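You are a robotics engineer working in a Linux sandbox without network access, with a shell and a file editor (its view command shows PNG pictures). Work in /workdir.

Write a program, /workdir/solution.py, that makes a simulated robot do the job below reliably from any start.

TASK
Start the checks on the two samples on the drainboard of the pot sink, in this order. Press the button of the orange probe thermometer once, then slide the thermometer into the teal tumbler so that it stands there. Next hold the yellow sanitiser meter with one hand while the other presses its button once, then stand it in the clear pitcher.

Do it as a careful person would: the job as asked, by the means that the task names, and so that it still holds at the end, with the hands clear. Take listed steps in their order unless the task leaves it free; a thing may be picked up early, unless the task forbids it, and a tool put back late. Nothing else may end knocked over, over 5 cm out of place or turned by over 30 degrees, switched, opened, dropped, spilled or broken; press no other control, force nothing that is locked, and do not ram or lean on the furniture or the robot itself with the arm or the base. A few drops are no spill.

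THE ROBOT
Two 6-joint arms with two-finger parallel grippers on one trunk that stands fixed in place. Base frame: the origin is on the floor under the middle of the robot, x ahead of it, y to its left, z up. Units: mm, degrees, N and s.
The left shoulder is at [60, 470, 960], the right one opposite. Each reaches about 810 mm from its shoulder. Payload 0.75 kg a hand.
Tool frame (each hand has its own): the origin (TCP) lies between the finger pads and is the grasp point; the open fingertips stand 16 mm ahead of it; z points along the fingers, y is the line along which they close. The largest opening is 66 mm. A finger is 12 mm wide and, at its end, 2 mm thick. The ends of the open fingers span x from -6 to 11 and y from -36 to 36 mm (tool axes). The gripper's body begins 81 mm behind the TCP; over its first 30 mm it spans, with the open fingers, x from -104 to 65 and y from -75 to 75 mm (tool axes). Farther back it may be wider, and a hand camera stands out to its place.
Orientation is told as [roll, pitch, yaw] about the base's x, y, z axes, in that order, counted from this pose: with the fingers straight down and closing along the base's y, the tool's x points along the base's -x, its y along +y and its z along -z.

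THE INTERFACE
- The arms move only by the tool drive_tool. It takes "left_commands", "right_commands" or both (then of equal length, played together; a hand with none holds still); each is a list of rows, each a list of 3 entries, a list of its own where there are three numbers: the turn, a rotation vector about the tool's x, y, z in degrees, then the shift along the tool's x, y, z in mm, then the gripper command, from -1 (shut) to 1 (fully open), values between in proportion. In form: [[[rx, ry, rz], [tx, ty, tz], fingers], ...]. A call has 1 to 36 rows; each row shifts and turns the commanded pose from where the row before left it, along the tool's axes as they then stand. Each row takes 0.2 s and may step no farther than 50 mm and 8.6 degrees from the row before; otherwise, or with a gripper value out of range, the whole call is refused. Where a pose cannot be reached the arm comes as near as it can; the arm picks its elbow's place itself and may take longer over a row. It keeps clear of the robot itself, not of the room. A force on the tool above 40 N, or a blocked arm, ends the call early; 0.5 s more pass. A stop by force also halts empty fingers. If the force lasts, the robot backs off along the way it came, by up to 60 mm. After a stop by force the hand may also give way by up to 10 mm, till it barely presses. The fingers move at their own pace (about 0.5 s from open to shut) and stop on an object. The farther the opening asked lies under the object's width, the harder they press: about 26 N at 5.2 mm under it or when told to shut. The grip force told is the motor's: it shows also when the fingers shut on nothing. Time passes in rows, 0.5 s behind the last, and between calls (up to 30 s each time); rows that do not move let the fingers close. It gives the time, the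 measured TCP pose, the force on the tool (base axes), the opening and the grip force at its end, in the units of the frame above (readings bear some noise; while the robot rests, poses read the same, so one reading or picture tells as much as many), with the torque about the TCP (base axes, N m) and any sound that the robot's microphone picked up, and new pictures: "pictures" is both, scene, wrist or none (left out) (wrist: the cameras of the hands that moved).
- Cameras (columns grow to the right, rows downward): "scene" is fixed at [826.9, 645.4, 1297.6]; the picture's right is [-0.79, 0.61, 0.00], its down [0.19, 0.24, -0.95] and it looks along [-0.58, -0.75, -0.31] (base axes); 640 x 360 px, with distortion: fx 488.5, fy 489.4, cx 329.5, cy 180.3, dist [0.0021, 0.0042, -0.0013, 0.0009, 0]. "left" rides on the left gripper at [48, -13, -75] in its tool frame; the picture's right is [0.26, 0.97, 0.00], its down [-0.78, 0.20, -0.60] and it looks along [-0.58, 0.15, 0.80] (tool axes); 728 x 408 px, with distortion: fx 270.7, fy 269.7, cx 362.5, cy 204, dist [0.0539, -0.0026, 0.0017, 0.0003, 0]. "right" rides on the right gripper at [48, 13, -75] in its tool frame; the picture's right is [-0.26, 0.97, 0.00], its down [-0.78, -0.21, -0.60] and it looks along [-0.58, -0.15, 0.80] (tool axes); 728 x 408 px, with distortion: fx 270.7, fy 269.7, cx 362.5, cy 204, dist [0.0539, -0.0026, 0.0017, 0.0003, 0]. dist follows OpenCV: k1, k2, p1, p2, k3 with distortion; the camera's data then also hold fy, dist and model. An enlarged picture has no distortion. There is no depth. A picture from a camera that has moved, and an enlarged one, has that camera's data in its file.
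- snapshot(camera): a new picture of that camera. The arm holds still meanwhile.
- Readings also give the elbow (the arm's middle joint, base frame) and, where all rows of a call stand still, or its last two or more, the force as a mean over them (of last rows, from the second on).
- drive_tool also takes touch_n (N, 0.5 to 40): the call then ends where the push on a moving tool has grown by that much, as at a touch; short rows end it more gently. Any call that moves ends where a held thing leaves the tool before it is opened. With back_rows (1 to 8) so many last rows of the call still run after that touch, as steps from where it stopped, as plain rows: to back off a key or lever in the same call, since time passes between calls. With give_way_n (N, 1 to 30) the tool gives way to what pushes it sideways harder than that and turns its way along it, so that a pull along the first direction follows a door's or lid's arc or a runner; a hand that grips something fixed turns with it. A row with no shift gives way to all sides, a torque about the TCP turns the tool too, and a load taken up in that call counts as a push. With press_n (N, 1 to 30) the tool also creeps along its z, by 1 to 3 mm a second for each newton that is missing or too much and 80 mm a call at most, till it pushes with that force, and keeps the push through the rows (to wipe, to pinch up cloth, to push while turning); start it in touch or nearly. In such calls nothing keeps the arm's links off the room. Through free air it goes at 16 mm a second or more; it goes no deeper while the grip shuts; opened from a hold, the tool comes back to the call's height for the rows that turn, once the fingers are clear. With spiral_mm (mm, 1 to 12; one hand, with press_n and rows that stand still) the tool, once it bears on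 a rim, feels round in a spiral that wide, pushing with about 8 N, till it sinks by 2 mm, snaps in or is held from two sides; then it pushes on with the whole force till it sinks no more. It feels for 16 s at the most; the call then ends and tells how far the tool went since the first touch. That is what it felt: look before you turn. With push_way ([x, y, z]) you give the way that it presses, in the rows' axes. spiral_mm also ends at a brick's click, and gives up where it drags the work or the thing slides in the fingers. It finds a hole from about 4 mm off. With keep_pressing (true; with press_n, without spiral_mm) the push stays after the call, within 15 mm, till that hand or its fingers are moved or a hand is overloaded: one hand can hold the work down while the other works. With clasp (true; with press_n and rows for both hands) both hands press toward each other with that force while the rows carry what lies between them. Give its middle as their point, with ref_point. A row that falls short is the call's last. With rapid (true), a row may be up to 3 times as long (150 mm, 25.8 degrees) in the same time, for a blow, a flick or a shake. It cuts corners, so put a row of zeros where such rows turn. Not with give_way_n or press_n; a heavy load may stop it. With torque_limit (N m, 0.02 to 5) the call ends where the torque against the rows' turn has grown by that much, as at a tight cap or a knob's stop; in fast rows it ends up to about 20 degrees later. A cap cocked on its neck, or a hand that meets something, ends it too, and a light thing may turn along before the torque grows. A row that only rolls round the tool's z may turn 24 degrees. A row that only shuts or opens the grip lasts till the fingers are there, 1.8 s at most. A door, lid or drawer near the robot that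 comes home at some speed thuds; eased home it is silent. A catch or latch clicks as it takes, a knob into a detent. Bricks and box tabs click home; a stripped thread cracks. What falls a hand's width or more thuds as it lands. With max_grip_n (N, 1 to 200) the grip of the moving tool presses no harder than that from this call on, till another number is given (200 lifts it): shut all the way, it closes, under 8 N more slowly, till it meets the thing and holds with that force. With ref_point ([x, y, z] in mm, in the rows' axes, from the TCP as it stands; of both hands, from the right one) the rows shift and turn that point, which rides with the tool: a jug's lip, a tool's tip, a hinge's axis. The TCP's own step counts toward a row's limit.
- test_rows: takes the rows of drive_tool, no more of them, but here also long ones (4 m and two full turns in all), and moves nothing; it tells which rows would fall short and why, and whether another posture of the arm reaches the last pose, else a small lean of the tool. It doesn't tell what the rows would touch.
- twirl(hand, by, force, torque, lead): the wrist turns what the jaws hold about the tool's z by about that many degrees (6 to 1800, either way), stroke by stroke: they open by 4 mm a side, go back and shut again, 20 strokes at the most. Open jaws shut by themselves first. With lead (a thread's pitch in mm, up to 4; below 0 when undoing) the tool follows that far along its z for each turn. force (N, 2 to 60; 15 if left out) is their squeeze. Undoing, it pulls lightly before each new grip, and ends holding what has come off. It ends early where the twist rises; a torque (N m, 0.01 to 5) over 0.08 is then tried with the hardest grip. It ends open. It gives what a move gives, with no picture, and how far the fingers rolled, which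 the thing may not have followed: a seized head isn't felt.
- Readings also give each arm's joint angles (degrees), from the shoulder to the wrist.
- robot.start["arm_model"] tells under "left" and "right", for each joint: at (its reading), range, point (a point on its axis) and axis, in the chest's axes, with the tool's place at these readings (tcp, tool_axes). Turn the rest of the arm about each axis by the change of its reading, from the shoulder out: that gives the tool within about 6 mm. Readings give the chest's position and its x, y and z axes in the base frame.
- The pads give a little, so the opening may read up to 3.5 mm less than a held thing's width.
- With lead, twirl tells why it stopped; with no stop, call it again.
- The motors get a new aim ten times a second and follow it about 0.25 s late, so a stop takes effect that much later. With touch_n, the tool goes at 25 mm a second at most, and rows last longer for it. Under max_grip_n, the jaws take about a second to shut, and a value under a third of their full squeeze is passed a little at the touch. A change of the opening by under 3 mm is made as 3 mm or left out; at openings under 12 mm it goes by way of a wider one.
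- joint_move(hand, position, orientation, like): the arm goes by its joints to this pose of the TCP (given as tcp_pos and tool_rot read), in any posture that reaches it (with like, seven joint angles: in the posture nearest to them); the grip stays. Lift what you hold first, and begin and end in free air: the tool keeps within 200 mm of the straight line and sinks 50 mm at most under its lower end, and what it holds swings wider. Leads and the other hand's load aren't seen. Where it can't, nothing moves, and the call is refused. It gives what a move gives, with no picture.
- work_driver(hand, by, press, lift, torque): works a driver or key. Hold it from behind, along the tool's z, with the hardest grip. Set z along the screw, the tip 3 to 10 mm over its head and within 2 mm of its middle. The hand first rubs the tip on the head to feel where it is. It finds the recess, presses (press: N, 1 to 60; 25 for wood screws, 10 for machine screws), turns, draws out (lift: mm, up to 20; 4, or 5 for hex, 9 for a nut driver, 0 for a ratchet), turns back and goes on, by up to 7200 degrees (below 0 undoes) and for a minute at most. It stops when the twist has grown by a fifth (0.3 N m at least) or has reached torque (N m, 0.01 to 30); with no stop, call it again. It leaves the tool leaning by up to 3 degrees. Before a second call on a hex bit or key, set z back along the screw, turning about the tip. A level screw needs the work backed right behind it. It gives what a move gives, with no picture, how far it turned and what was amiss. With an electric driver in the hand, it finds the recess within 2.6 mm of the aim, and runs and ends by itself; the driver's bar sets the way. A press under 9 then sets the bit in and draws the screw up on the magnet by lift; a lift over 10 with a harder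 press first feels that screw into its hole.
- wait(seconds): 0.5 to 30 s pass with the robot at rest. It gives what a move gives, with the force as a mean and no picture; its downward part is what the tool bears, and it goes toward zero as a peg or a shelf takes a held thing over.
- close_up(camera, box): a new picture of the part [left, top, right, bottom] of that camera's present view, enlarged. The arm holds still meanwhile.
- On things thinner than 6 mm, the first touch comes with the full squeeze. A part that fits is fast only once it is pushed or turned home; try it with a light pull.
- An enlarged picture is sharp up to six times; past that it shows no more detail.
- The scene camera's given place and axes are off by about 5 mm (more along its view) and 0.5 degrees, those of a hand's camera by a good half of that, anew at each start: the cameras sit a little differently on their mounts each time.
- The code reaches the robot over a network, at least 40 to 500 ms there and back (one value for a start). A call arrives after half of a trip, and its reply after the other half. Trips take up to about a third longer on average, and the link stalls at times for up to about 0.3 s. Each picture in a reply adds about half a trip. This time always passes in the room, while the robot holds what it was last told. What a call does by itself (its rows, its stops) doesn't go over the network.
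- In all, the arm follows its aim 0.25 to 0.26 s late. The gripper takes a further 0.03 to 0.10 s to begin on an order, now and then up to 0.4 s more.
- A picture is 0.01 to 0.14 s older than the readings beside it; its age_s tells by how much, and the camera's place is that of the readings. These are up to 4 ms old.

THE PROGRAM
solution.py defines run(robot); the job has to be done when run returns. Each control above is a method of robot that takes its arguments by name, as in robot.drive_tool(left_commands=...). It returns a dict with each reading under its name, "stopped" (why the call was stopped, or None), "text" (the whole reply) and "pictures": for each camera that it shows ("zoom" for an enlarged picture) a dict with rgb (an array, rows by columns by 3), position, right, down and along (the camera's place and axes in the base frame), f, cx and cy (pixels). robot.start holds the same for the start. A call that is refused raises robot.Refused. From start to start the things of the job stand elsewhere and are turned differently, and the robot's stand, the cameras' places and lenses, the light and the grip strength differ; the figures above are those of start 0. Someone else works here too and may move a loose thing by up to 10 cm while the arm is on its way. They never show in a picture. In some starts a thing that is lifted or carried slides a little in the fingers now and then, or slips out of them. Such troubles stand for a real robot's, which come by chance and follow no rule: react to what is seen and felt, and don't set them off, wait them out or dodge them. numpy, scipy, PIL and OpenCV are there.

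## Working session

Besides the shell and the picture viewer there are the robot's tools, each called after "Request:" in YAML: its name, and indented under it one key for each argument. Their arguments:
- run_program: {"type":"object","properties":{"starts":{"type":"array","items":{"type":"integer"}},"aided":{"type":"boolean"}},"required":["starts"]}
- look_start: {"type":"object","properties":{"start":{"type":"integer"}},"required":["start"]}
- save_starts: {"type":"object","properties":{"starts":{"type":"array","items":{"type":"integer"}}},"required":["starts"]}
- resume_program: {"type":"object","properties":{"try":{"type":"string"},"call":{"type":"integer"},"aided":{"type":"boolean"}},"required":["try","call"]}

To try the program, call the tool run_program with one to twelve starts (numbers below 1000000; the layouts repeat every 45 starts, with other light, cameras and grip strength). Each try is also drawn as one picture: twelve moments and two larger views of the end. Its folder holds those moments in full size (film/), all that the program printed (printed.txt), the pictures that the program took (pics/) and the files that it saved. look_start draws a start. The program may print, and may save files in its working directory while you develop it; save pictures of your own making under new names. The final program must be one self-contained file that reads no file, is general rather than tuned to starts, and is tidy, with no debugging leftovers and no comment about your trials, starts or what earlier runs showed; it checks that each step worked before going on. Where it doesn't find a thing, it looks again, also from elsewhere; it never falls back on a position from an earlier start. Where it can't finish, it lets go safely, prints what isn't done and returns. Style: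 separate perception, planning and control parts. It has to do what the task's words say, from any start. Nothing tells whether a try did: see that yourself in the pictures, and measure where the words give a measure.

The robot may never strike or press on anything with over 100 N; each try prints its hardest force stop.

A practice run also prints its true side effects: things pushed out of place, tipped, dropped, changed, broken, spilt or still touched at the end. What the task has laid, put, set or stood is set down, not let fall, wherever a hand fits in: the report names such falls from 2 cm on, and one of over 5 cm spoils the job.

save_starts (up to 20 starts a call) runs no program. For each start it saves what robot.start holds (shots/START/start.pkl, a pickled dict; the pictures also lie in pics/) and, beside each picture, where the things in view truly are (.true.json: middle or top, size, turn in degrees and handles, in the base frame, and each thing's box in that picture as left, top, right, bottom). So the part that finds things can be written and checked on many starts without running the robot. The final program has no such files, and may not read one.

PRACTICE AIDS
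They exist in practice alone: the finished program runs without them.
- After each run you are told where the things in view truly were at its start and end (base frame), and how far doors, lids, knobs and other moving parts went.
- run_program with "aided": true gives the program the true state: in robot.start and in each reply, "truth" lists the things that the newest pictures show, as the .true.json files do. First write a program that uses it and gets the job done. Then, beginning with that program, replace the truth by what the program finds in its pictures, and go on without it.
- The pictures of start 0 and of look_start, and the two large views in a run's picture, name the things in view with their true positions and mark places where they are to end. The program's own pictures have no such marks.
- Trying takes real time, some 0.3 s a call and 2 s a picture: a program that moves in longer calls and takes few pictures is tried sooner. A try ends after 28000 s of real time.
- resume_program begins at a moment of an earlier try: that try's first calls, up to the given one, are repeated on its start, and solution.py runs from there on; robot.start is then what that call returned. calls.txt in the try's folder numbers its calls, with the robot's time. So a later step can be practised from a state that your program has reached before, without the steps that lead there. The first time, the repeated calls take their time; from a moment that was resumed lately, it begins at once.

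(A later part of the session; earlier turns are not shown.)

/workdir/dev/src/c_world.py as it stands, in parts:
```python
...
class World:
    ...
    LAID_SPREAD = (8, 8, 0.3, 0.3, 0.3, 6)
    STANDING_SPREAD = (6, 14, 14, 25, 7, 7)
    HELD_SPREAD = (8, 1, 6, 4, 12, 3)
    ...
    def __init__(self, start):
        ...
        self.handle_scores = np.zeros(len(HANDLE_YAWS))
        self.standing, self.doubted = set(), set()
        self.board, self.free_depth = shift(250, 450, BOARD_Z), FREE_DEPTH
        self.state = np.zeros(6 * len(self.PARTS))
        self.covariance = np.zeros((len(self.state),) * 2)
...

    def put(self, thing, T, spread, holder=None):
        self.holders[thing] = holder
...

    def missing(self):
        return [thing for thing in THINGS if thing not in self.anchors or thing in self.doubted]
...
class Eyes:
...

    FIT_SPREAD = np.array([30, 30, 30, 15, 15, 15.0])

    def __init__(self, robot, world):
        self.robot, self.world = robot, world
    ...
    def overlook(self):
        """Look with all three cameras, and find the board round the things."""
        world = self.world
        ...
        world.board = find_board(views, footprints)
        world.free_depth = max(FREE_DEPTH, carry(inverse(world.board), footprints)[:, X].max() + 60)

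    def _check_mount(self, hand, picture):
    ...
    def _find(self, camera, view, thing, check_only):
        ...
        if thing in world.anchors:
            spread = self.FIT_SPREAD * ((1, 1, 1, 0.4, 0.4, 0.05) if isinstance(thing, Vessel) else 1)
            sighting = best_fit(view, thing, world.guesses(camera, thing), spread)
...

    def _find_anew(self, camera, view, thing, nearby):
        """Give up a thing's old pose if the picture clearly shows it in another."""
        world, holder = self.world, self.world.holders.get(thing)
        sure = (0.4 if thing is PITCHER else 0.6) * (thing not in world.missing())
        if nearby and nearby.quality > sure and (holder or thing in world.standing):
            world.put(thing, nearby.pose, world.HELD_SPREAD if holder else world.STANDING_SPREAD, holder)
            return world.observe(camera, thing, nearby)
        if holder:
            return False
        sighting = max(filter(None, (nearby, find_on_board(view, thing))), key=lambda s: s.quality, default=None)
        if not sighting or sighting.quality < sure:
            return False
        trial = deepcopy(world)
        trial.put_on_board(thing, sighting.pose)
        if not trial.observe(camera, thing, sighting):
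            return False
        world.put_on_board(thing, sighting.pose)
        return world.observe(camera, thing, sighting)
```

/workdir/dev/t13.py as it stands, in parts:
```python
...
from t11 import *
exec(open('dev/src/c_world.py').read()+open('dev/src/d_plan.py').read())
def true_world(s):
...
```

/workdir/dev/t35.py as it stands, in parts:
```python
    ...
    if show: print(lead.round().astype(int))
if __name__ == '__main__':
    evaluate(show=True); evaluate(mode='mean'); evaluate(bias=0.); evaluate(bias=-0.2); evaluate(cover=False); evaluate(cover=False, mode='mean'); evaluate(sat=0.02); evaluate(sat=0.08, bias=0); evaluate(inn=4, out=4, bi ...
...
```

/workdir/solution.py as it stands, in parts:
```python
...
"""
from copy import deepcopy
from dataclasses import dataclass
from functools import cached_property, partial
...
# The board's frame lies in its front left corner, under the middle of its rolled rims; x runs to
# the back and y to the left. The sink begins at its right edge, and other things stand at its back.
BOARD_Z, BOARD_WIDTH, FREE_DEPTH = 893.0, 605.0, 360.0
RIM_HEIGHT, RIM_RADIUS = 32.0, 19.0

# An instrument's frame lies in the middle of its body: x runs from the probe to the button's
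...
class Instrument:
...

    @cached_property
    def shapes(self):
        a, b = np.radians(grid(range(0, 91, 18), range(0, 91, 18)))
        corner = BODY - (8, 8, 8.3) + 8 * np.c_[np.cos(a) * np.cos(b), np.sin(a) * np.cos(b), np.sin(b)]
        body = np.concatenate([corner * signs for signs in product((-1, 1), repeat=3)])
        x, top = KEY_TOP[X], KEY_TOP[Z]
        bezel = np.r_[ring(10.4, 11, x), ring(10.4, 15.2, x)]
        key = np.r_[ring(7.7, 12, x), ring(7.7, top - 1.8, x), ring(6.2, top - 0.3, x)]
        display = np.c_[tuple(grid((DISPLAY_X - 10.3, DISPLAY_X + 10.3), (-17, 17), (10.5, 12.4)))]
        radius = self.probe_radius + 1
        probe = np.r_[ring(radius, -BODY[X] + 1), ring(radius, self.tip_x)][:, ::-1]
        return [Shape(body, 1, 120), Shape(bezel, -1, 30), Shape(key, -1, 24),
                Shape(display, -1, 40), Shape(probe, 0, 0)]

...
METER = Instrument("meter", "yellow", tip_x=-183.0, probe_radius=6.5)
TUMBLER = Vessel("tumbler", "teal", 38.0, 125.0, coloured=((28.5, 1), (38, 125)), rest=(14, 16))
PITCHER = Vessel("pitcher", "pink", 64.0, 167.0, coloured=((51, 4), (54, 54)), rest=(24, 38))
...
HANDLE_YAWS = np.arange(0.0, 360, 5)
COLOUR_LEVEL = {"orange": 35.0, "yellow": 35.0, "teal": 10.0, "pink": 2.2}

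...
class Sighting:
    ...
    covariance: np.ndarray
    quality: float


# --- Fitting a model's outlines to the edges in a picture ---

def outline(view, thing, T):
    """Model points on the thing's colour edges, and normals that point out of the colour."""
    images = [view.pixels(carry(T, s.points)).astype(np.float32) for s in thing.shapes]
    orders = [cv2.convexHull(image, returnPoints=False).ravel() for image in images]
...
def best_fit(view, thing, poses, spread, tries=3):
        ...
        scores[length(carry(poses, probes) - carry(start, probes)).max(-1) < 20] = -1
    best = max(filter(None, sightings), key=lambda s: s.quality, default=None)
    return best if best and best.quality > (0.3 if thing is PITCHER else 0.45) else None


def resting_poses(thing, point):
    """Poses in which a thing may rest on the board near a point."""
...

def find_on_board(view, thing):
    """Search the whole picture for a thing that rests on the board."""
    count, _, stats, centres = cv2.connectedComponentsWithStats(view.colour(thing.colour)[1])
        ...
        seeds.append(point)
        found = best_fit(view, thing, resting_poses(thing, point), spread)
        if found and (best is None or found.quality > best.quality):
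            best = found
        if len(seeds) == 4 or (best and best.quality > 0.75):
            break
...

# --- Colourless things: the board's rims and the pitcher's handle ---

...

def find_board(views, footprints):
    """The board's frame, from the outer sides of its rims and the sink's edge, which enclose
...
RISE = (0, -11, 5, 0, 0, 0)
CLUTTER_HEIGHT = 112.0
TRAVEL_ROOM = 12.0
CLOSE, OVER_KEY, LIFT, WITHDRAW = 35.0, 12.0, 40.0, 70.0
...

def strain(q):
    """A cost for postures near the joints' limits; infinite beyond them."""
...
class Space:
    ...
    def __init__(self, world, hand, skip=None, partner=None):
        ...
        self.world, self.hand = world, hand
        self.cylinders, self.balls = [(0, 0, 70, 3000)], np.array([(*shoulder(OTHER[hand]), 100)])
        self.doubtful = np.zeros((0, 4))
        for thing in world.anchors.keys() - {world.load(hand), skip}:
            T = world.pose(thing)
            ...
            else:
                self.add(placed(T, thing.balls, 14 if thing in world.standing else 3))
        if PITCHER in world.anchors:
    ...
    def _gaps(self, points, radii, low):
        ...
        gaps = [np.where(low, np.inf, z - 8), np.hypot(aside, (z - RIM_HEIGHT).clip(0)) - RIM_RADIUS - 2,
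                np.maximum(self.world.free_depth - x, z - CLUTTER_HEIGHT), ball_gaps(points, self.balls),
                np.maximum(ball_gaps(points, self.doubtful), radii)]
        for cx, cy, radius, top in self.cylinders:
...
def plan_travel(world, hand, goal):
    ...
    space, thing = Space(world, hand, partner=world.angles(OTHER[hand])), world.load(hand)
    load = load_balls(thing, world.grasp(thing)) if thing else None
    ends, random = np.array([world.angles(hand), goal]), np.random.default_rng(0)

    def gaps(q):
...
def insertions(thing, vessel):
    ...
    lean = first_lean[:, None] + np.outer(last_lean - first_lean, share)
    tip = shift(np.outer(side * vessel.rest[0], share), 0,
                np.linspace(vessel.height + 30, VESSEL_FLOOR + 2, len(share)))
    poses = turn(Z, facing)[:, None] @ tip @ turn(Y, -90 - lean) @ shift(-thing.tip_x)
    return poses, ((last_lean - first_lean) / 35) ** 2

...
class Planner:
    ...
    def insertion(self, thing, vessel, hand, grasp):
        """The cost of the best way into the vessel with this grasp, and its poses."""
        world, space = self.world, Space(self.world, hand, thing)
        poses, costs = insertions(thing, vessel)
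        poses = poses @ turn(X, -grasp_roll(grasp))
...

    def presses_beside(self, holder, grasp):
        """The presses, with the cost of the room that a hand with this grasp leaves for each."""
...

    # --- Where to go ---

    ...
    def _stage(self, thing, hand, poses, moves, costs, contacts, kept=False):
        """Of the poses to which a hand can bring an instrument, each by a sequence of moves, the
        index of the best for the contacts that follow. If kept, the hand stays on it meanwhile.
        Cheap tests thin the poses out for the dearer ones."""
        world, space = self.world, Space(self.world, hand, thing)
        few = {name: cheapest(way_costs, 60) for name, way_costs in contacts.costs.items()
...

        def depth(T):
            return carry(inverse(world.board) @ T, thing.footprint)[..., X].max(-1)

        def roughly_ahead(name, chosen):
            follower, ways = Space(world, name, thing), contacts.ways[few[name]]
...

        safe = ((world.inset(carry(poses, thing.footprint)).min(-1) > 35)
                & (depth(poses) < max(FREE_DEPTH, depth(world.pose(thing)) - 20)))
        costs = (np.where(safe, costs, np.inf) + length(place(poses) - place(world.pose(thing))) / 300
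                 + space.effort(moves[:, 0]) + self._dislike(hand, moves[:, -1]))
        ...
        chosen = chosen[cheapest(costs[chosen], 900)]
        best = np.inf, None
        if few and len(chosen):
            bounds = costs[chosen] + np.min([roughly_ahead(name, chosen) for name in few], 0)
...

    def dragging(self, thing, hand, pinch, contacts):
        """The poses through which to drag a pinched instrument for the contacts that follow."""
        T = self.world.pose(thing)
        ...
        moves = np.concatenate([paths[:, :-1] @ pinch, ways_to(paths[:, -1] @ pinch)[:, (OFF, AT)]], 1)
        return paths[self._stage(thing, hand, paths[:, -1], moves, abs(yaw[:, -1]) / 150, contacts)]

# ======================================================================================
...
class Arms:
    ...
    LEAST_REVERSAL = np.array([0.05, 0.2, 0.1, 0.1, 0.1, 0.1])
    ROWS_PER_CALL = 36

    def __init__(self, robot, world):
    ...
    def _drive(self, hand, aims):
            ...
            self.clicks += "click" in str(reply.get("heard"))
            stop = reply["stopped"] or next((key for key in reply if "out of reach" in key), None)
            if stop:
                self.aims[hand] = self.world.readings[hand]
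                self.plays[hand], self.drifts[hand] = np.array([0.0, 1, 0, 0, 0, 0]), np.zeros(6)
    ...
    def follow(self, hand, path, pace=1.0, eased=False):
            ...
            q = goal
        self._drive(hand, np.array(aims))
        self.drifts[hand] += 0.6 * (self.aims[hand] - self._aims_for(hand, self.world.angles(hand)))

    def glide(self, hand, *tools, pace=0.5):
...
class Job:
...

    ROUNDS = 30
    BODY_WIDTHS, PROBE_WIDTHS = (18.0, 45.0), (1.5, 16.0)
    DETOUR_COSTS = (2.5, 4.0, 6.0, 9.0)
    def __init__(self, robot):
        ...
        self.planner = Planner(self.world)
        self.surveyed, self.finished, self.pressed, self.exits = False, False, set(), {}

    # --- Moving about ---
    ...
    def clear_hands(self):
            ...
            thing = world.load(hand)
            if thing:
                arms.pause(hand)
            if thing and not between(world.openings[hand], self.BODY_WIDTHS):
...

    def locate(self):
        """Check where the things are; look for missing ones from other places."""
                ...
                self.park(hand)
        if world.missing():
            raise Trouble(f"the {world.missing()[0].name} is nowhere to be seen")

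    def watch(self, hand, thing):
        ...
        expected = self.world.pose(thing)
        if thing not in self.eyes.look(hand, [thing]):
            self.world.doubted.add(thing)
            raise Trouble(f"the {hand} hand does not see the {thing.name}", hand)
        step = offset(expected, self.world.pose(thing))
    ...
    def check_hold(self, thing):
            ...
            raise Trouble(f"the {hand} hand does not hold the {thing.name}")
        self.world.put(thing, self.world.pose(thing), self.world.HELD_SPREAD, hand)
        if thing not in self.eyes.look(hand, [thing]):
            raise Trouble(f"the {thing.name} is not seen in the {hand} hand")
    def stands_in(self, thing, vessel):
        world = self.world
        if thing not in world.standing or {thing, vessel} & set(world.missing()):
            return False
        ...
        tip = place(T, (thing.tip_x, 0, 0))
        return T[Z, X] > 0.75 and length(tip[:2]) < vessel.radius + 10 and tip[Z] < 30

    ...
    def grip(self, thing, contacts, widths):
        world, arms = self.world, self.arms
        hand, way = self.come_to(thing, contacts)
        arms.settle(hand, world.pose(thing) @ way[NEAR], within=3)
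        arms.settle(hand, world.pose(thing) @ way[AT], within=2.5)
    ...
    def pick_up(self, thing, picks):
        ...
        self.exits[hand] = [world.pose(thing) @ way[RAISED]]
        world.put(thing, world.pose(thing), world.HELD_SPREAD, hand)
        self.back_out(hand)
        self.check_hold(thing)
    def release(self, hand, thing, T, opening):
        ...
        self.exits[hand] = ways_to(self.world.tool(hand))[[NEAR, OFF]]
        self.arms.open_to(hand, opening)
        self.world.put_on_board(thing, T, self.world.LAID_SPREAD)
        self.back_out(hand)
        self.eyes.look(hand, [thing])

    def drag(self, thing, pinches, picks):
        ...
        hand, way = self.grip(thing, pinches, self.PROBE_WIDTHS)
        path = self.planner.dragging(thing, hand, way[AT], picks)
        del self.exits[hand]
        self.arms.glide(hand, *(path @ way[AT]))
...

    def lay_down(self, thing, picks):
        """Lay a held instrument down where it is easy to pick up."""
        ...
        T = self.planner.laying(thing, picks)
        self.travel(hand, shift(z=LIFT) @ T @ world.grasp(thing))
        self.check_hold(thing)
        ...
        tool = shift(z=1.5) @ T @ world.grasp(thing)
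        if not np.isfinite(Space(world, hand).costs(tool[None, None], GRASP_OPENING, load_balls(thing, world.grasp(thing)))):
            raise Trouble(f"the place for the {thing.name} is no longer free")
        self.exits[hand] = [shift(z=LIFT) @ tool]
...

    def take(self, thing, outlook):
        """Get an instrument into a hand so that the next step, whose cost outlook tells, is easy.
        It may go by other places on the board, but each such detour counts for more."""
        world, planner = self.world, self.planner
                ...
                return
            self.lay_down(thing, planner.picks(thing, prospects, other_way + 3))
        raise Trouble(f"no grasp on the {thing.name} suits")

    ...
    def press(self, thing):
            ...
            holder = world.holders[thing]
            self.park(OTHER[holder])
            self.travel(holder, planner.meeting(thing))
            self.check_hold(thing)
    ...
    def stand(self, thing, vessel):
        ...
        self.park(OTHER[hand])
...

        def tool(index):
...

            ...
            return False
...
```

```bash
cd /workdir/dev; cp -r src src_v2; cat > ed.py <<'E'
import sys
def edit(name, *pairs):
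    p = f'/workdir/dev/src/{name}.py'; t = open(p).read()
    for a, b in zip(pairs[::2], pairs[1::2]):
        if isinstance(a, tuple):
            i = t.index(a[0]); j = t.index(a[1], i); t = t[:i] + b + t[j:]
        else:
            assert t.count(a) == 1, (t.count(a), a); t = t.replace(a, b)
    open(p, 'w').write(t)
E
cat > x.py <<'E'
from ed import edit
edit('a_model',
'''# the back and y to the left. The sink begins at its right edge, and other things stand at its back.
BOARD_Z, BOARD_WIDTH, FREE_DEPTH = 893.0, 605.0, 360.0
RIM_HEIGHT, RIM_RADIUS = 32.0, 19.0
''', '''# the back and y to the left. The sink begins at its right edge, and a clear tub stands at its back.
BOARD_Z, BOARD_WIDTH = 893.0, 605.0
RIM_HEIGHT, RIM_RADIUS = 32.0, 19.0
TUB_HEIGHT, TUB_RADIUS = 108.0, 115.0
''',
'rest=(14, 16)', 'rest=(14, 12)',
'''    @cached_property
    def footprint(self):
        return np.array([(self.tip_x, 0, 0)] + [BODY * (x, y, 0) for x in (-1, 1) for y in (-1, 1)])
''', '''    @cached_property
    def footprint(self):
        return np.array([(self.tip_x, 0, 0)] + [BODY * (x, y, 0) for x in (-1, 1) for y in (-1, 1)])

    def lying(self, roll):
        """Its pose when it lies on a level top, turned about its x by roll."""
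        face = turn(X, roll)
        return shift(z=-np.min([carry(face, s.points)[..., Z].min(-1) for s in self.shapes], 0)) @ face

    def standing(self, facing, tip_out, tip_height, lean):
        """Its pose with the probe down. The tip lies tip_out toward facing, and it leans back."""
        return turn(Z, facing) @ shift(tip_out, 0, tip_height) @ turn(Y, -90 - lean) @ shift(-self.tip_x)
''')

edit('b_see',
('def resting_poses(', 'def find_on_board('), '''def resting_poses(thing, point, rolls):
    """Poses in which a thing may rest on the board near a point."""
    if isinstance(thing, Vessel):
        x, y = grid(range(-48, 49, 6), range(-48, 49, 6))
        return shift(point[X] + x, point[Y] + y, BOARD_Z)
    yaw, x, y = grid(range(0, 360, 10), range(-48, 49, 8), range(-16, 17, 8))
    frames = shift(point[X], point[Y], BOARD_Z) @ turn(Z, yaw) @ shift(x, y)
    return np.concatenate([frames @ thing.lying(roll) for roll in rolls])


def find_in_vessel(view, thing, vessel, T):
    """Search for an instrument that stands in the vessel at T."""
    facing, lean, roll = grid(range(0, 360, 15), range(8, 41, 8), range(0, 360, 45))
    poses = T @ thing.standing(facing, vessel.coloured[0][0] - 8, VESSEL_FLOOR, lean) @ turn(X, roll)
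    return best_fit(view, thing, poses, FIT_SPREAD)


''',
'def find_on_board(view, thing):\n    """Search the whole picture for a thing that rests on the board."""',
'def find_on_board(view, thing, rolls=(0,)):\n    """Search the whole picture for a thing that rests on the board, rolled by one of rolls."""',
'resting_poses(thing, point), spread)', 'resting_poses(thing, point, rolls), spread)',
'''        if found and (best is None or found.quality > best.quality):
            best = found
''', '''        best = clearest([best, found])
''',
'''    best = max(filter(None, sightings), key=lambda s: s.quality, default=None)
    return best if best and best.quality > (0.3 if thing is PITCHER else 0.45) else None
''', '''    return clearest(sightings, 0.3 if thing is PITCHER else 0.45)
''',
'''    quality: float

''', '''    quality: float


def clearest(sightings, least=0.0):
    """The best of the sightings, if any is better than least."""
    return max((s for s in sightings if s and s.quality > least), key=lambda s: s.quality, default=None)

''',
'COLOUR_LEVEL = {', 'FIT_SPREAD = np.array([30, 30, 30, 15, 15, 15.0])\nCOLOUR_LEVEL = {',
"the board's rims and the pitcher's handle ---", "the pitcher's handle, the tub and the board's rims ---",
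'def find_board(views, footprints):', '''def find_tub(views, board, footprints):
    """The middle of the tub, from its rim, in the free part of the board's back half."""
    x, y = grid(range(460, 621, 5), np.arange(TUB_RADIUS - BOARD_WIDTH, -TUB_RADIUS, 5))
    frames = board @ shift(x, y)
    frames = frames[cdist(place(frames), footprints).min(1) > TUB_RADIUS]
    rims = carry(frames, ring(TUB_RADIUS - 2, TUB_HEIGHT - 2, count=48))
    return place(frames[np.sum([light_tube(view, rims, 2.5) for view in views], 0).argmax()])


def find_board(views, footprints):''')

edit('c_world',
'    STANDING_SPREAD = (6, 14, 14, 25, 7, 7)', '    LOOSE_SPREAD = (10, 14, 14, 25, 7, 7)',
'''        self.standing, self.doubted = set(), set()
        self.board, self.free_depth = shift(250, 450, BOARD_Z), FREE_DEPTH
''', '''        self.flat, self.doubted = set(), set()
        self.board = shift(250, 450, BOARD_Z)
        self.tub = place(self.board, (540, -200, 0))
''',
('    def put(self, thing', '    def missing('), '''    def put(self, thing, T, spread=LOOSE_SPREAD, holder=None):
        self.holders[thing] = holder
        self.anchors[thing] = inverse(self.tool(holder)) @ T if holder else T
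        self.flat.discard(thing)
        self.restart(thing, spread)

    def put_in_hand(self, thing, T, hand):
        self.put(thing, T, self.HELD_SPREAD, hand)

    def put_on_board(self, thing, T, spread=RESTING_SPREAD):
        """Vessels rest flat on the board, and so do instruments that have their face up."""
        if isinstance(thing, Vessel):
            T = shift(T[X, 3], T[Y, 3], BOARD_Z)
        elif T[Z, Z] > 0.8:
            T = shift(T[X, 3], T[Y, 3], BOARD_Z + BODY[Z]) @ turn(Z, heading(T))
        else:
            self.put(thing, T)
            return
        if thing is PITCHER:
            self.handle_scores[:] = 0
        self.put(thing, T, spread)
        self.flat.add(thing)

    def drop(self, thing):
        del self.anchors[thing], self.holders[thing]

    def stands(self, thing):
        """Whether an instrument is on end, with no hand on it."""
        return not self.holders[thing] and self.pose(thing)[Z, X] > 0.7

''',
'''    FIT_SPREAD = np.array([30, 30, 30, 15, 15, 15.0])

''', '',
'spread = self.FIT_SPREAD', 'spread = FIT_SPREAD',
'and find the board round the things', 'and find the board round the things and the tub',
'        world.free_depth = max(FREE_DEPTH, carry(inverse(world.board), footprints)[:, X].max() + 60)\n',
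'        world.tub = find_tub(views, world.board, footprints)\n')
t = open('src/c_world.py').read(); i = t.index('    def _find_anew(')
open('src/c_world.py', 'w').write(t[:i] + '''    def _find_anew(self, camera, view, thing, nearby):
        """Give up a thing's old pose if the picture clearly shows it in another."""
        world, holder = self.world, self.world.holders.get(thing)
        missing = thing in world.missing()
        sure = 0.0 if missing else 0.4 if thing is PITCHER else 0.6
        if clearest([nearby], sure) and thing not in world.flat:
            world.put(thing, nearby.pose, world.HELD_SPREAD if holder else world.LOOSE_SPREAD, holder)
            return world.observe(camera, thing, nearby)
        if holder:
            return False
        sighting = clearest([nearby, find_on_board(view, thing)], sure)
        lost = missing and isinstance(thing, Instrument)
        if lost and not clearest([sighting], 0.75):
            sighting = self._find_astray(view, thing, sighting.quality + 0.1 if sighting else 0) or sighting
        if not sighting:
            return False
        trial = deepcopy(world)
        trial.put_on_board(thing, sighting.pose)
        if trial.observe(camera, thing, sighting):
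            world.put_on_board(thing, sighting.pose)
        elif lost and sighting.quality > 0.6:
            world.put(thing, sighting.pose)
        else:
            return False
        return world.observe(camera, thing, sighting)

    def _find_astray(self, view, thing, least):
        """Search for an instrument that has rolled over or stands in a vessel."""
        vessels = self.world.anchors.keys() & {TUMBLER, PITCHER}
        sightings = [find_in_vessel(view, thing, vessel, self.world.pose(vessel)) for vessel in vessels]
        return clearest(sightings + [find_on_board(view, thing, (90, 180, 270))], max(least, 0.55))


''')

edit('d_plan',
'CLUTTER_HEIGHT = 112.0\n', '',
'def strain(q):', '''def feasible(plan, what, blamed=None):
    """The poses of a plan, which is a cost and poses, if it can be carried out."""
    cost, poses = plan
    if not np.isfinite(cost):
        raise Trouble(f"no way to {what}", blamed)
    return poses


def strain(q):''',
'''        self.cylinders, self.balls = [(0, 0, 70, 3000)], np.array([(*shoulder(OTHER[hand]), 100)])
        self.doubtful = np.zeros((0, 4))
''', '''        self.cylinders = [(0, 0, 70, 3000), (*world.tub[:2], TUB_RADIUS + 12, BOARD_Z + TUB_HEIGHT + 6)]
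        self.balls, self.doubtful = np.array([(*shoulder(OTHER[hand]), 100)]), np.zeros((0, 4))
''',
'14 if thing in world.standing else 3', '3 if thing in world.flat else 14',
'''                np.maximum(self.world.free_depth - x, z - CLUTTER_HEIGHT), ball_gaps(points, self.balls),
                np.maximum(ball_gaps(points, self.doubtful), radii)]''',
'''                ball_gaps(points, self.balls), np.maximum(ball_gaps(points, self.doubtful), radii)]''',
('    tip = shift(np.outer(side', '    return poses, ((last'), '''    heights = np.linspace(vessel.height + 30, VESSEL_FLOOR + 2, len(share))
    poses = thing.standing(facing[:, None], np.outer(side * vessel.rest[0], share), heights, lean)
''',
('    def presses_beside(', '    # --- Where to go'), '''    def beside(self, contacts, holder, grasp):
        """The contacts for the free hand, with the cost of the room that this grasp leaves it."""
        free = OTHER[holder]
        gripper = np.r_[finger_balls(min(contacts.openings[AT], 2 * BODY[Y])), body_balls(free)]
        holding = np.r_[finger_balls(2 * BODY[Y]), body_balls(holder)]
        holding = placed(grasp, holding, partner_margins(len(holding)))
        gaps = ball_gaps(carry(contacts.ways[:, NEAR:AT + 1], gripper[:, :3]), holding) - gripper[:, 3]
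        return Contacts(contacts.ways, {free: contacts.costs[free] + tightness(gaps.min((1, 2)))},
                        contacts.openings)

    def holding_cost(self, hand, grasp):
        """The cost of a grasp for holding an instrument while its button is pressed."""
        lever = place(grasp, FINGERTIP)[X] - KEY_TOP[X]
        return np.sort(self.beside(self.PRESSES, hand, grasp).costs[OTHER[hand]])[20] + (lever / 35) ** 2

    def prospects(self, thing, outlook):
        """What each grasp will cost each hand in the next step; outlook tells that for one.
        Only the body's upper half will do, and no grasp that squeezes the button."""
        face = self._upper_face(thing)
        usable = (self.ALONG > -10) & ((face % 180 == 0) | (self.ALONG < KEY_TOP[X] - 20))
        return {hand: np.array([outlook(hand, grasp) if use else np.inf
                                for use, grasp in zip(usable, turn(X, face) @ self.GRASPS)]) for hand in SIDE}

    def least(self, prospects):
        return min((self.GRASP_COSTS + costs).min() for costs in prospects.values())

    def picks(self, thing, prospects, other_way=np.inf, behind=False):
        """Grasps on an instrument, from its upper face or from behind that. One that suits the
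        next step badly is still good for taking it elsewhere, at the cost other_way. For a long
        reach the hand may lean a little."""
        index, lean = grid(range(len(self.GRASPS)), (0, -8, 8, -15, 15))
        index, face = index.astype(int), self._upper_face(thing) + 180 * behind
        ways = turn(X, face) @ ways_to(grasp_poses(self.ALONG[index], self.TILT[index], self.FLIP[index], lean))
        if self.world.stands(thing):
            ways[:, RAISED] = shift(PITCHER.height) @ ways[:, AT]
        costs = self.GRASP_COSTS[index] + (lean / 10) ** 2
        costs[(face % 180 != 0) & (self.ALONG[index] > KEY_TOP[X] - 20)] = np.inf
        return Contacts(ways, {hand: costs + prospects[hand][index].clip(None, other_way) for hand in SIDE},
                        (GRASP_OPENING,) * 4)

''',
('        """Of the poses to which', '        world, space = self.world, Space(self.world, hand, thing)\n        few'),
'''        """Of the poses to which a hand can bring an instrument, each by a sequence of moves, the
        cost and index of the best for the contacts that follow. If kept, the hand stays on it
        meanwhile. Cheap tests thin the poses out for the dearer ones."""
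''',
'''        def depth(T):
            return carry(inverse(world.board) @ T, thing.footprint)[..., X].max(-1)

''', '',
'''        safe = ((world.inset(carry(poses, thing.footprint)).min(-1) > 35)
                & (depth(poses) < max(FREE_DEPTH, depth(world.pose(thing)) - 20)))
''', '''        safe = world.inset(carry(poses, thing.footprint)).min(-1) > 35
''',
('        best = np.inf, None\n        if few', '    def dragging('), '''        best = np.inf, 0
        if few and len(chosen):
            bounds = costs[chosen] + np.min([roughly_ahead(name, chosen) for name in few], 0)
            for k in cheapest(bounds, 100):
                if bounds[k] < best[0]:
                    best = min(best, (costs[chosen[k]] + min(ahead(name, chosen[k]) for name in few), chosen[k]))
        return best

    def meeting(self, thing, contacts):
        """The cost and tool pose of holding an instrument out, low over the board, for the
        other hand's contacts."""
        hand, grasp = self.world.holders[thing], self.world.grasp(thing)
        x, y, z, yaw, pitch, roll = grid((100, 160, 220), range(-500, -50, 55), (55, 95, 150, 210),
                                         range(0, 360, 20), (-20, 0, 20), range(-90, 91, 30))
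        poses = self.world.board @ shift(x, y, z) @ turn(Z, yaw) @ turn(Y, pitch) @ turn(X, roll - grasp_roll(grasp))
        costs = z / 100 + (pitch / 40) ** 2 + (roll / 80) ** 2 + 2 * (z < 60) * (pitch != 0)
        moves = (poses @ grasp)[:, None] @ shift(z=(-CLOSE, 0))
        cost, index = self._stage(thing, hand, poses, moves, costs, contacts, kept=True)
        return cost, moves[index, -1]

    def laying(self, thing, contacts):
        """The cost and pose of laying a held instrument down for the contacts that follow."""
        hand, grasp = self.world.holders[thing], self.world.grasp(thing)
        x, y, yaw = grid(range(70, 311, 30), range(-550, -50, 30), range(0, 360, 15))
        poses = self.world.board @ shift(x, y) @ turn(Z, yaw) @ thing.lying(-grasp_roll(grasp))
        moves = ways_to(poses @ grasp)[:, (RAISED, OFF, NEAR, AT)]
        cost, index = self._stage(thing, hand, poses, moves, np.zeros(len(poses)), contacts)
        return cost + abs(grasp_roll(grasp)) / 20, poses[index]

''',
'"""The poses through which to drag a pinched instrument for the contacts that follow."""', '"""The cost and poses of dragging a pinched instrument for the contacts that follow."""',
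'        return paths[self._stage(thing, hand, paths[:, -1], moves, abs(yaw[:, -1]) / 150, contacts)]\n',
'        cost, index = self._stage(thing, hand, paths[:, -1], moves, abs(yaw[:, -1]) / 150, contacts)\n        return cost, paths[index]\n')

edit('e_ctl',
'''            stop = reply["stopped"] or next((key for key in reply if "out of reach" in key), None)
            if stop:
''', '''            stop = reply["stopped"]
            if stop:
''',
'''        self._drive(hand, np.array(aims))
        self.drifts[hand] += 0.6 * (self.aims[hand] - self._aims_for(hand, self.world.angles(hand)))
''', '''        catch_up = np.linspace(self.aims[hand], aims[0], int(abs(aims[0] - self.aims[hand]).sum() / 4) + 2)
        self._drive(hand, np.r_[catch_up[1:-1], aims])
        behind = self.aims[hand] - self._aims_for(hand, self.world.angles(hand))
        self.drifts[hand] = np.clip(self.drifts[hand] + 0.6 * behind, -self.MOST_DRIFT, self.MOST_DRIFT)
        if abs(behind).max() > 8:
            raise Trouble(f"the {hand} arm falls short", hand)
''',
'    ROWS_PER_CALL = 36\n', '    MOST_DRIFT = 1.5\n    ROWS_PER_CALL = 36\n')

edit('f_job',
'    ROUNDS = 30\n', '    ROUNDS, REPEATS = 30, 6\n',
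'        self.surveyed, self.finished, self.pressed, self.exits = False, False, set(), {}\n',
'        self.surveyed, self.finished = False, False\n        self.pressed, self.exits, self.troubles = set(), {}, Counter()\n',
'            if thing:\n                arms.pause(hand)', '            if thing or hand in self.exits:\n                arms.pause(hand)',
('    def locate(self):', '        if world.missing():\n            raise'), '''    def look_out(self, hand, tool):
        self.travel(hand, tool)
        self.eyes.look(hand)
        self.eyes.look("scene", self.world.missing())
        self.park(hand)

    def locate(self):
        """Check where the things are; look for missing ones from other places."""
        world = self.world
        self.eyes.look("scene", check_only=True)
        for index, hand in product(range(len(lookouts("left"))), SIDE):
            if world.missing() and not world.load(hand):
                self.attempt(partial(self.look_out, hand, lookouts(hand)[index]))
''',
'        self.world.put(thing, self.world.pose(thing), self.world.HELD_SPREAD, hand)\n', '        self.world.put_in_hand(thing, self.world.pose(thing), hand)\n',
'        if thing not in world.standing or {thing, vessel} & set(world.missing()):', '        if {thing, vessel} & set(world.missing()) or not world.stands(thing):',
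'return T[Z, X] > 0.75 and length(tip[:2])', 'return length(tip[:2])',
'        world.put(thing, world.pose(thing), world.HELD_SPREAD, hand)\n', '        world.put_in_hand(thing, world.pose(thing), hand)\n',
'''        self.arms.open_to(hand, opening)
        self.world.put_on_board(thing, T, self.world.LAID_SPREAD)
''', '''        self.world.put_on_board(thing, T, self.world.LAID_SPREAD)
        self.arms.open_to(hand, opening)
''',
'        path = self.planner.dragging(thing, hand, way[AT], picks)\n', '        path = feasible(self.planner.dragging(thing, hand, way[AT], picks), f"drag the {thing.name}", hand)\n',
('    def lay_down(', '        self.travel(hand, shift(z=LIFT)'), '''    def lay_down(self, thing, laying):
        world, hand = self.world, self.world.holders[thing]
        T = feasible(laying, f"lay the {thing.name} down")
''',
'''        if not np.isfinite(Space(world, hand).costs(tool[None, None], GRASP_OPENING, load_balls(thing, world.grasp(thing)))):
''', '''        load = load_balls(thing, world.grasp(thing))
        if not np.isfinite(Space(world, hand).costs(tool[None, None], GRASP_OPENING, load)):
''',
'    def take(self, thing, outlook):', '''    def hold_out(self, thing, meeting):
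        """Bring a held instrument to where the other hand gets at it."""
        holder = self.world.holders[thing]
        self.park(OTHER[holder])
        self.travel(holder, feasible(meeting, f"hold the {thing.name} out"))
        self.check_hold(thing)

    def let_loose(self, hand):
        """Open a hand round a thing that no longer needs it, and draw it straight back."""
        self.exits[hand] = [self.world.tool(hand) @ shift(z=-WITHDRAW)]
        self.arms.open_to(hand, GRASP_OPENING)
        self.back_out(hand)

    def regrasp(self, thing, prospects, other_way):
        """Give a held instrument to the other hand, or lay it down to be picked up anew."""
        world, planner, giver = self.world, self.planner, self.world.holders[thing]
        takeovers = planner.picks(thing, prospects, other_way, behind=True)
        meeting = planner.meeting(thing, planner.beside(takeovers, giver, world.grasp(thing)))
        laying = planner.laying(thing, planner.picks(thing, prospects))
        if laying[0] < meeting[0]:
            self.lay_down(thing, laying)
            return
        self.hold_out(thing, meeting)
        taker, _ = self.grip(thing, planner.beside(takeovers, giver, world.grasp(thing)), self.BODY_WIDTHS)
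        del self.exits[taker]
        world.put_in_hand(thing, world.pose(thing), taker)
        self.let_loose(giver)
        self.park(giver)
        self.check_hold(thing)

    def take(self, thing, outlook):''',
'It may go by other places on the board, but each such detour counts for more.', 'It may go by other places and the other hand, but each such detour counts for more.',
'            self.lay_down(thing, planner.picks(thing, prospects, other_way + 3))\n', '            self.regrasp(thing, prospects, other_way)\n',
('            self.park(OTHER[holder])\n            self.travel(holder, planner.meeting', '        hand, way = self.come_to(thing, contacts)\n        T, clicks'),
'''            self.hold_out(thing, planner.meeting(thing, planner.beside(contacts, holder, world.grasp(thing))))
            contacts = planner.beside(contacts, holder, world.grasp(thing))
''',
'        poses = self.planner.insertion(thing, vessel, hand, world.grasp(thing))[1]\n',
'        poses = feasible(self.planner.insertion(thing, vessel, hand, world.grasp(thing)), f"the {vessel.name}")\n',
('        self.exits[hand] = [world.tool(hand) @ shift(z=-WITHDRAW)]\n        arms.open_to', '        self.eyes.look(hand, [thing])\n\n    def steps_left'),
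'''        world.put(thing, world.pose(thing))
        world.doubted.add(thing)
        self.let_loose(hand)
''',
'            self.lay_down(thing, self.planner.picks(thing, self.planner.prospects(thing, lambda hand, grasp: 0.0)))\n',
'''            picks = self.planner.picks(thing, self.planner.prospects(thing, lambda hand, grasp: 0.0))
            self.lay_down(thing, self.planner.laying(thing, picks))
''',
'            print(f"Trouble: {trouble}")\n', '            print(f"Trouble: {trouble}")\n            self.troubles[str(trouble)] += 1\n',
'''            if self.finished:
                return
''', '''            if self.finished:
                return
            if max(self.troubles.values(), default=0) > self.REPEATS:
                break
''')
edit('a_model', 'from copy import deepcopy\n', 'from collections import Counter\nfrom copy import deepcopy\n')
E
python3 x.py && cd .. && dev/build.sh debug; grep -n "standing\b\|STANDING\|free_depth\|FREE_DEPTH\|presses_beside" solution.py
```

```text
2003 solution.py
278:    def standing(self, facing, tip_out, tip_height, lean):
639:    poses = T @ thing.standing(facing, vessel.coloured[0][0] - 8, VESSEL_FLOOR, lean) @ turn(X, roll)
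1261:    poses = thing.standing(facing[:, None], np.outer(side * vessel.rest[0], share), heights, lean)
```

```bash
cd /workdir/dev; cat > mktub.py <<'E'
from rec import *
BO = pickle.load(open('/workdir/dev/boards.pkl', 'rb')); o = {}
for s in range(35):
    w, vs, TR = surveyed(s); f = np.concatenate([S.carry(w.pose(t), t.footprint) for t in S.THINGS])
    o[s] = S.place(S.inverse(BO[s]), S.find_tub([vs[c] for c in ('scene', 'left', 'right')], BO[s], f)); print(s, o[s][:2].round().astype(int), end=' ')
pickle.dump(o, open('tubs.pkl', 'wb'))
E
python3 mktub.py; cat > t40.py <<'E'
"""offline dry run of the real job logic on true layouts, with perfect arms and eyes"""
from rec import *
import time
g = S.__dict__; globals().update({k: v for k, v in g.items() if not k.startswith('__') and k not in ('start',)})
BO = pickle.load(open('/workdir/dev/boards.pkl', 'rb')); TUBS = pickle.load(open('/workdir/dev/tubs.pkl', 'rb'))
def true_world(s):
    w0, vs, TR = surveyed(s); w = World(start(s)); bias = np.mean([place(w0.pose(t)) - place(TR[t]) for t in TR], 0)
    for th in THINGS: w.put_on_board(th, TR[th])
    w.handle_scores = -1. * (abs((HANDLE_YAWS - heading(TR[PITCHER]) + 180) % 360 - 180) > 7)
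    w.board = shift(-bias[0], -bias[1]) @ BO[s]; w.tub = place(w.board, TUBS[s])
    for h in SIDE: w.readings[h] = joint_angles(h, lookouts(h)[0])
    return w
def desc(G):
    r = grasp_roll(G); G = turn(X, -r) @ G; z = G[:3, 2]; tip = place(G, FINGERTIP)
    return f"{tip[0]:.0f}/{np.degrees(np.arctan2(-z[0], -z[2])):.0f}/{np.degrees(np.arcsin(G[2, 1])):.0f}{'A' if G[0, 0] > 0 else 'B'}{int(r) or ''}"
def where(T): return f"({T[0,3]:.0f},{T[1,3]:.0f},{heading(T):.0f})"
class MA(Arms):
    def __init__(s, w): s.world, s.clicks, s.fingers, s.width = w, 0, dict.fromkeys(SIDE, 1.), 38
    def follow(s, h, path, pace=1, eased=False): s.world.readings[h] = np.array(path[-1])
    def pause(s, h): pass
    def open_to(s, h, o): s.fingers[h] = 2 * o / 66 - 1; s.world.openings[h] = o or s.width
    def push(s, *a): s.clicks += 1
class ME:
    def __init__(s, w): s.w = w
    def look(s, c, things=THINGS, check_only=False): s.w.doubted -= set(things); return set(things)
class Dry(Job):
    def __init__(s, w):
        s.world, s.planner, s.out, s.exits, s.arms, s.eyes = w, Planner(w), [], {}, MA(w), ME(w)
        s.surveyed, s.finished, s.pressed, s.troubles = True, False, set(), Counter()
    def come_to(s, th, C):
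        c = s.planner.choose(th, C)[0]; h, way = Job.come_to(s, th, C); w = s.world; q = w.solve(h, w.pose(th) @ way)
        tag = 'P' if C.openings[AT] < 5 else 'DRAG' if C.openings[AT] < 50 else 'H' if w.holders[th] else 'G'; s.arms.width = 4 if tag == 'DRAG' else 38
        s.out.append(f"{tag} {h[0]}{c:.1f} " + (desc(way[AT]) if tag != 'P' else f"t{np.degrees(np.arccos(-way[AT][2, 2])):.0f}") + (f" j{q[:, 2].min():.0f}" if q[:, 2].min() < 52 else '')); return h, way
    def release(s, h, th, T, o): s.out.append('>' + where(T)); Job.release(s, h, th, T, o)
    def hold_out(s, th, m): Job.hold_out(s, th, m); T = s.world.pose(th); s.out.append(f'M{m[0]:.1f}{where(T)}z{T[2,3]-893:.0f}r{roll_toward(T[2], 1):.0f}')
    def let_loose(s, h):
        for th, v in ((THERMOMETER, TUMBLER), (METER, PITCHER)):
            if th in s.world.doubted: s.out.append(f'I{s.planner.insertion(th, v, h, inverse(s.world.pose(th)) @ s.world.tool(h))[0]:.1f} |')
        Job.let_loose(s, h)
    def attempt(s, a):
        try: a()
        except Trouble as e:
            s.out.append(f'!{e}!'); s.troubles[str(e)] += 3
            if e.blamed: s.planner.shun(e.blamed)
if __name__ == '__main__':
    for s in map(int, sys.argv[1:]):
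        d = Dry(true_world(s)); t0 = time.time(); d.work()
        print(s, *filter(None, d.out), f'{time.time() - t0:.0f}s', flush=True)
E
echo; time ./dry.sh 3 26 12 18 25 29 30 31
```

```text
0 [ 545 -225] 1 [ 535 -200] 2 [ 540 -205] 3 [ 540 -220] 4 [ 540 -235] 5 [ 540 -125] 6 [ 495 -165] 7 [ 540 -210] 8 [ 545 -210] 9 [ 500 -160] 10 [ 490 -165] 11 [ 540 -210] 12 [ 495 -165] 13 [ 510 -165] 14 [ 540 -130] 15 [ 545 -220] 16 [ 520 -175] 17 [ 540 -130] 18 [ 570 -160] 19 [ 535 -205] 20 [ 510 -170] 21 [ 545 -210] 22 [ 540 -200] 23 [ 550 -220] 24 [ 540 -230] 25 [ 515 -175] 26 [ 495 -170] 27 [ 540 -240] 28 [ 545 -145] 29 [ 540 -215] 30 [ 545 -235] 31 [ 540 -220] 32 [ 540 -200] 33 [ 570 -165] 34 [ 540 -225] 
Not done: stand the meter in the pitcher
3 P l1.4 t43 DRAG l1.9 -110/11/-27B j46 >(544,126,82) G l4.3 -8/20/8A j48 I0.0 | G l6.0 10/-30/-8B M2.8(453,52,-56)z55r-0 P r2.2 t55 !no way to hold the meter out! !no way to hold the meter out! !no way to hold the meter out! >(432,74,-46) 17s
12 P l1.3 t43 G l3.1 -8/-30/0B >(445,69,-75) G l0.9 10/-10/0A j50 I0.0 | G r3.5 10/-30/8A M2.9(354,119,140)z95r30 P l1.4 t43 M8.1(414,119,140)z210r60 H l4.9 -42/30/0A180 M5.9(414,119,140)z210r120 H r2.1 10/20/-8A I0.5 | 17s
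18 P l1.3 t43 DRAG l1.2 -110/-11/-27B >(569,318,91) G l0.5 -8/20/0A I0.0 | G l5.4 10/-0/-8A >(462,340,-179) G l3.1 10/-20/0A M5.0(405,159,-179)z95r-0 P r3.0 t55 >(462,340,-179) G l3.5 10/-0/-8A I3.7 | 18s
25 P l0.5 t15 G l5.0 44/40/8A I0.2 | G l3.2 10/-40/0A M2.4(405,57,-140)z95r-30 P r0.8 t30 >(405,57,-75) G l4.9 -8/-10/0B >(405,87,-135) G r2.5 10/30/0A j51 I0.6 | 18s
26 P l0.3 t15 G l0.7 -8/-0/0A j48 I0.0 | G l3.9 10/-30/8A M1.7(458,56,-100)z55r-30 P r0.9 t30 >(458,21,-90) G l5.5 -8/-30/0A >(458,21,-104) G r4.9 10/21/-15A I1.4 | 12s
29 P l0.7 t30 G l3.4 10/-10/-15A j45 I0.0 | G r5.2 -25/-0/0A >(359,-77,-75) G r3.7 10/-20/-8A j52 M3.7(418,13,140)z95r30 P l1.6 t43 >(419,-77,-59) G r3.8 10/-0/0A j44 I1.9 | 20s
30 P r0.7 t30 DRAG l0.8 -110/-31/15B >(486,-92,-96) G r4.5 -8/20/0A >(386,14,-135) G l1.3 10/-10/-8A j51 I0.0 | DRAG r9.5 -110/22/-27B j52 >(344,-80,-116) G l3.9 10/-30/-8A M2.4(356,-96,-120)z55r-30 P r1.4 t43 >(356,-76,-90) G r0.9 10/10/0A I0.5 | 18s
31 P l1.8 t43 DRAG r3.4 -160/-36/-38B j49 >(512,90,120) G l0.5 -8/20/0A I0.0 | G l3.4 -8/-30/0A M1.6(357,56,-119)z55r-30 P r0.8 t30 >(356,81,-104) G r1.8 28/20/0A I0.4 | 15s
real	1m19.811s
user	1m55.275s
sys	0m19.528s
```

```bash
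cd /workdir/dev; cat > t55.py <<'E'
from t40 import *
s = int(sys.argv[1]); w = true_world(s); P = Planner(w); th, v = METER, PITCHER
w.put(THERMOMETER, w.pose(TUMBLER) @ THERMOMETER.standing(0, 14, 4, 12))
pr = P.prospects(th, lambda h, G: P.insertion(th, v, h, G)[0])
rng = np.random.default_rng(0); n = 60000
for ga in ((10, -30, 180), (10, -20, 0), (-8, 0, 0)):
    G = grasp_poses(*map(float, ga))
    w.put_in_hand(th, w.tool('left') @ inverse(G), 'left')
    C = P.beside(P.picks(th, pr, behind=True), 'left', G); few = cheapest(C.costs['right'], 30)
    print(ga, [f"{desc(C.ways[i][AT])}:{C.costs['right'][i]:.1f}" for i in few[:8]])
    poses = pose(Rotation.random(n, random_state=1).as_matrix(), rng.uniform((300, -150, 950), (560, 200, 1250), (n, 3)))
    L = Space(w, 'left', th); R = Space(w, 'right', th)
    mv = (poses @ G)[:, None] @ shift(z=(-35, 0)); c = L.reach(mv)[1]; k = np.flatnonzero(c < 2)
    r = (R.reach(poses[k, None, None] @ C.ways[few][:, (OFF, AT)])[1] + C.costs['right'][few]).min(1)
    k = k[cheapest(c[k] + r, 400)]
    cl = L.costs(mv[k], 38, load_balls(th, G))
    res = np.array([Space(w, 'right', th, w.solve('left', mv[i, -1])).best(poses[i] @ C.ways[few], C.costs['right'][few], C.openings) for i in k])
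    for j in cheapest(cl + res[:, 0], 8):
        T = poses[k[j]]; way = C.ways[few[int(res[j, 1])]]
        print('  ', place(T).round(), 'bd', place(inverse(w.board) @ T).round(), 'x', T[:3, 0].round(1), 'z', T[:3, 2].round(1), f'{cl[j]:.1f} {res[j, 0]:.1f}', desc(way[AT]), w.solve('left', T @ G).round(), w.solve('right', T @ way[AT]).round())
E
python3 t55.py 3 | sed 's/\. / /g; s/  */ /g; s/\.\]/]/g'
```

```text
(10, -30, 180) ['44/-0/0A180:2.6', '44/-0/0B180:2.7', '28/10/-0B-180:2.7', '28/10/0A180:2.9', '44/-0/-8A-180:3.2', '44/-0/8A180:3.2', '44/-0/8B-180:3.4', '44/-0/-8B180:3.4']
 [ 323 -67 1183] bd [ -76 -275 290] x [ 0.3 -0 -0.9] z [-0.1 1 -0.1] 0.0 2.6 44/-0/0A180 [ 58 10 76 28 33 128] [ 33 2 108 97 62 -130]
 [ 341 -21 1161] bd [ -31 -254 268] x [-0 -0.1 -1 ] z [ 0.1 1 -0.1] 0.0 2.6 44/-0/0A180 [ 45 14 75 57 58 110] [ 43 3 111 112 44 -122]
 [ 314 -20 1106] bd [ -50 -234 213] x [-0.9 -0.4 -0.3] z [-0.3 0.9 -0.3] 0.0 2.6 44/-0/0A180 [ 45 16 104 114 64 117] [ 41 5 104 80 63 -33]
 [ 340 -92 1197] bd [ -82 -304 304] x [-1 -0.3 -0.1] z [-0.2 0.9 -0.4] 0.0 2.6 44/-0/0A180 [ 48 32 71 118 68 139] [33 -4 89 61 75 9]
 [ 393 -120 1108] bd [ -64 -361 215] x [ 0.2 -0.6 -0.8] z [ 0.2 0.8 -0.6] 0.0 2.6 44/-0/0A180 [ 47 40 64 109 55 51] [ 29 -4 107 53 45 -91]
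 [ 344 63 1241] bd [ 30 -196 348] x [-0 -0.3 -1 ] z [-0 1 -0.3] 0.0 2.6 44/-0/0A180 [ 36 -2 89 72 56 104] [ 48 14 70 62 48 -65]
 [ 301 -95 1187] bd [-112 -279 294] x [ 0.1 -0.7 -0.7] z [ 0.3 0.7 -0.7] 0.0 2.6 44/-0/0A180 [ 52 25 81 119 57 42] [ 48 -16 99 16 52 -47]
 [ 393 26 1067] bd [ 39 -256 174] x [ 0.2 -0.3 -0.9] z [-0.1 0.9 -0.4] 0.0 2.6 44/-0/0A180 [ 41 11 110 117 40 40] [ 38 27 82 77 57 -110]
(10, -20, 0) ['44/-0/0A180:2.6', '44/-0/0B180:2.7', '28/10/-0B-180:2.8', '28/10/0A180:2.9', '44/-0/-8A-180:3.2', '44/-0/8A180:3.2', '44/-0/8B-180:3.4', '44/-0/-8B180:3.4']
 [ 388 40 1203] bd [ 45 -244 310] x [-0.5 0.1 -0.8] z [-0.4 0.9 0.3] 0.0 2.6 44/-0/0A180 [42 9 66 32 62 -6] [ 41 34 71 114 79 -82]
 [ 322 160 1127] bd [ 82 -112 234] x [-0.3 -0 -0.9] z [-0.3 1 0.1] 0.0 2.6 44/-0/0A180 [ 28 -18 119 69 51 -65] [ 54 40 65 107 56 -93]
 [ 374 48 1158] bd [ 41 -228 265] x [-0.6 -0.3 -0.7] z [-0.4 0.9 -0.1] 0.0 2.6 44/-0/0A180 [ 38 0 103 90 42 -51] [ 40 27 73 89 73 -53]
 [ 310 41 1180] bd [ -9 -188 287] x [ 0.2 -0.1 -1 ] z [ 0.1 1 -0 ] 0.0 2.6 44/-0/0A180 [ 41 -2 97 73 53 -97] [ 53 7 103 117 33 -135]
 [ 322 -79 1237] bd [ -85 -282 344] x [-0.5 -0.5 -0.7] z [ 0.2 0.7 -0.6] 0.0 2.6 44/-0/0A180 [ 47 32 63 113 71 -86] [ 49 -11 87 21 58 -7]
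 [ 376 -20 1187] bd [ -5 -277 294] x [-0.8 -0.1 -0.6] z [-0.2 1 0 ] 0.0 2.6 44/-0/0A180 [ 40 16 74 75 57 -23] [ 37 10 96 100 65 -53]
 [ 365 -86 1128] bd [ -60 -317 235] x [-0.5 -0.4 -0.7] z [-0.2 0.9 -0.3] 0.0 2.6 44/-0/0A180 [ 50 23 85 115 44 -85] [ 28 5 102 76 72 -64]
 [ 334 -52 1223] bd [ -58 -271 330] x [ 0.4 -0.2 -0.9] z [ 0.1 1 -0.2] 0.0 2.6 44/-0/0A180 [ 49 11 79 79 40 -107] [ 38 -5 102 82 44 -115]
(-8, 0, 0) ['28/10/-0B-180:2.5', '44/-0/0A180:2.6', '28/10/0A180:2.6', '44/-0/0B180:2.7', '28/10/-8B180:3.2', '28/10/8B-180:3.2', '44/-0/-8A-180:3.2', '44/-0/8A180:3.2']
 [ 323 28 1080] bd [ -9 -207 187] x [ 0.9 -0.1 0.4] z [0.1 1 0.1] 0.0 2.5 28/10/-0B-180 [ 40 9 112 103 59 124] [ 43 18 100 114 55 -60]
 [ 339 120 1203] bd [ 66 -152 310] x [-0.5 -0.2 -0.8] z [-0.1 1 -0.1] 0.0 2.5 28/10/-0B-180 [ 29 -11 115 107 57 -80] [ 54 22 78 107 40 102]
 [ 306 -21 1231] bd [ -56 -229 338] x [1 0.2 0.1] z [-0.2 0.9 0.4] 0.0 2.5 28/10/-0B-180 [ 59 1 79 25 37 -123] [ 38 21 81 114 83 -26]
 [ 305 94 1115] bd [ 24 -147 222] x [ 0.1 -0.3 1 ] z [-0.1 1 0.3] 0.0 2.5 28/10/-0B-180 [ 37 -11 121 85 45 84] [ 52 20 90 118 51 -117]
 [ 381 -27 1130] bd [ -7 -286 237] x [ 0.3 -0.2 0.9] z [-0 1 0.2] 0.0 2.5 28/10/-0B-180 [ 43 15 89 85 44 104] [ 33 14 94 103 65 -93]
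 [ 334 -33 1167] bd [ -45 -258 274] x [-0.1 -0 1 ] z [-0 1 0] 0.0 2.5 28/10/-0B-180 [ 47 10 96 105 43 62] [ 40 -1 97 84 50 -97]
 [ 338 108 1108] bd [ 57 -160 215] x [ 0.1 -0.2 1 ] z [-0.2 1 0.2] 0.0 2.5 28/10/-0B-180 [ 34 -10 124 98 42 72] [ 48 30 72 101 57 -102]
 [ 351 -28 1169] bd [ -30 -266 276] x [ 0.6 -0.1 0.8] z [-0.1 1 0.1] 0.0 2.5 28/10/-0B-180 [ 47 9 93 91 40 122] [ 34 12 87 94 66 -61]
```

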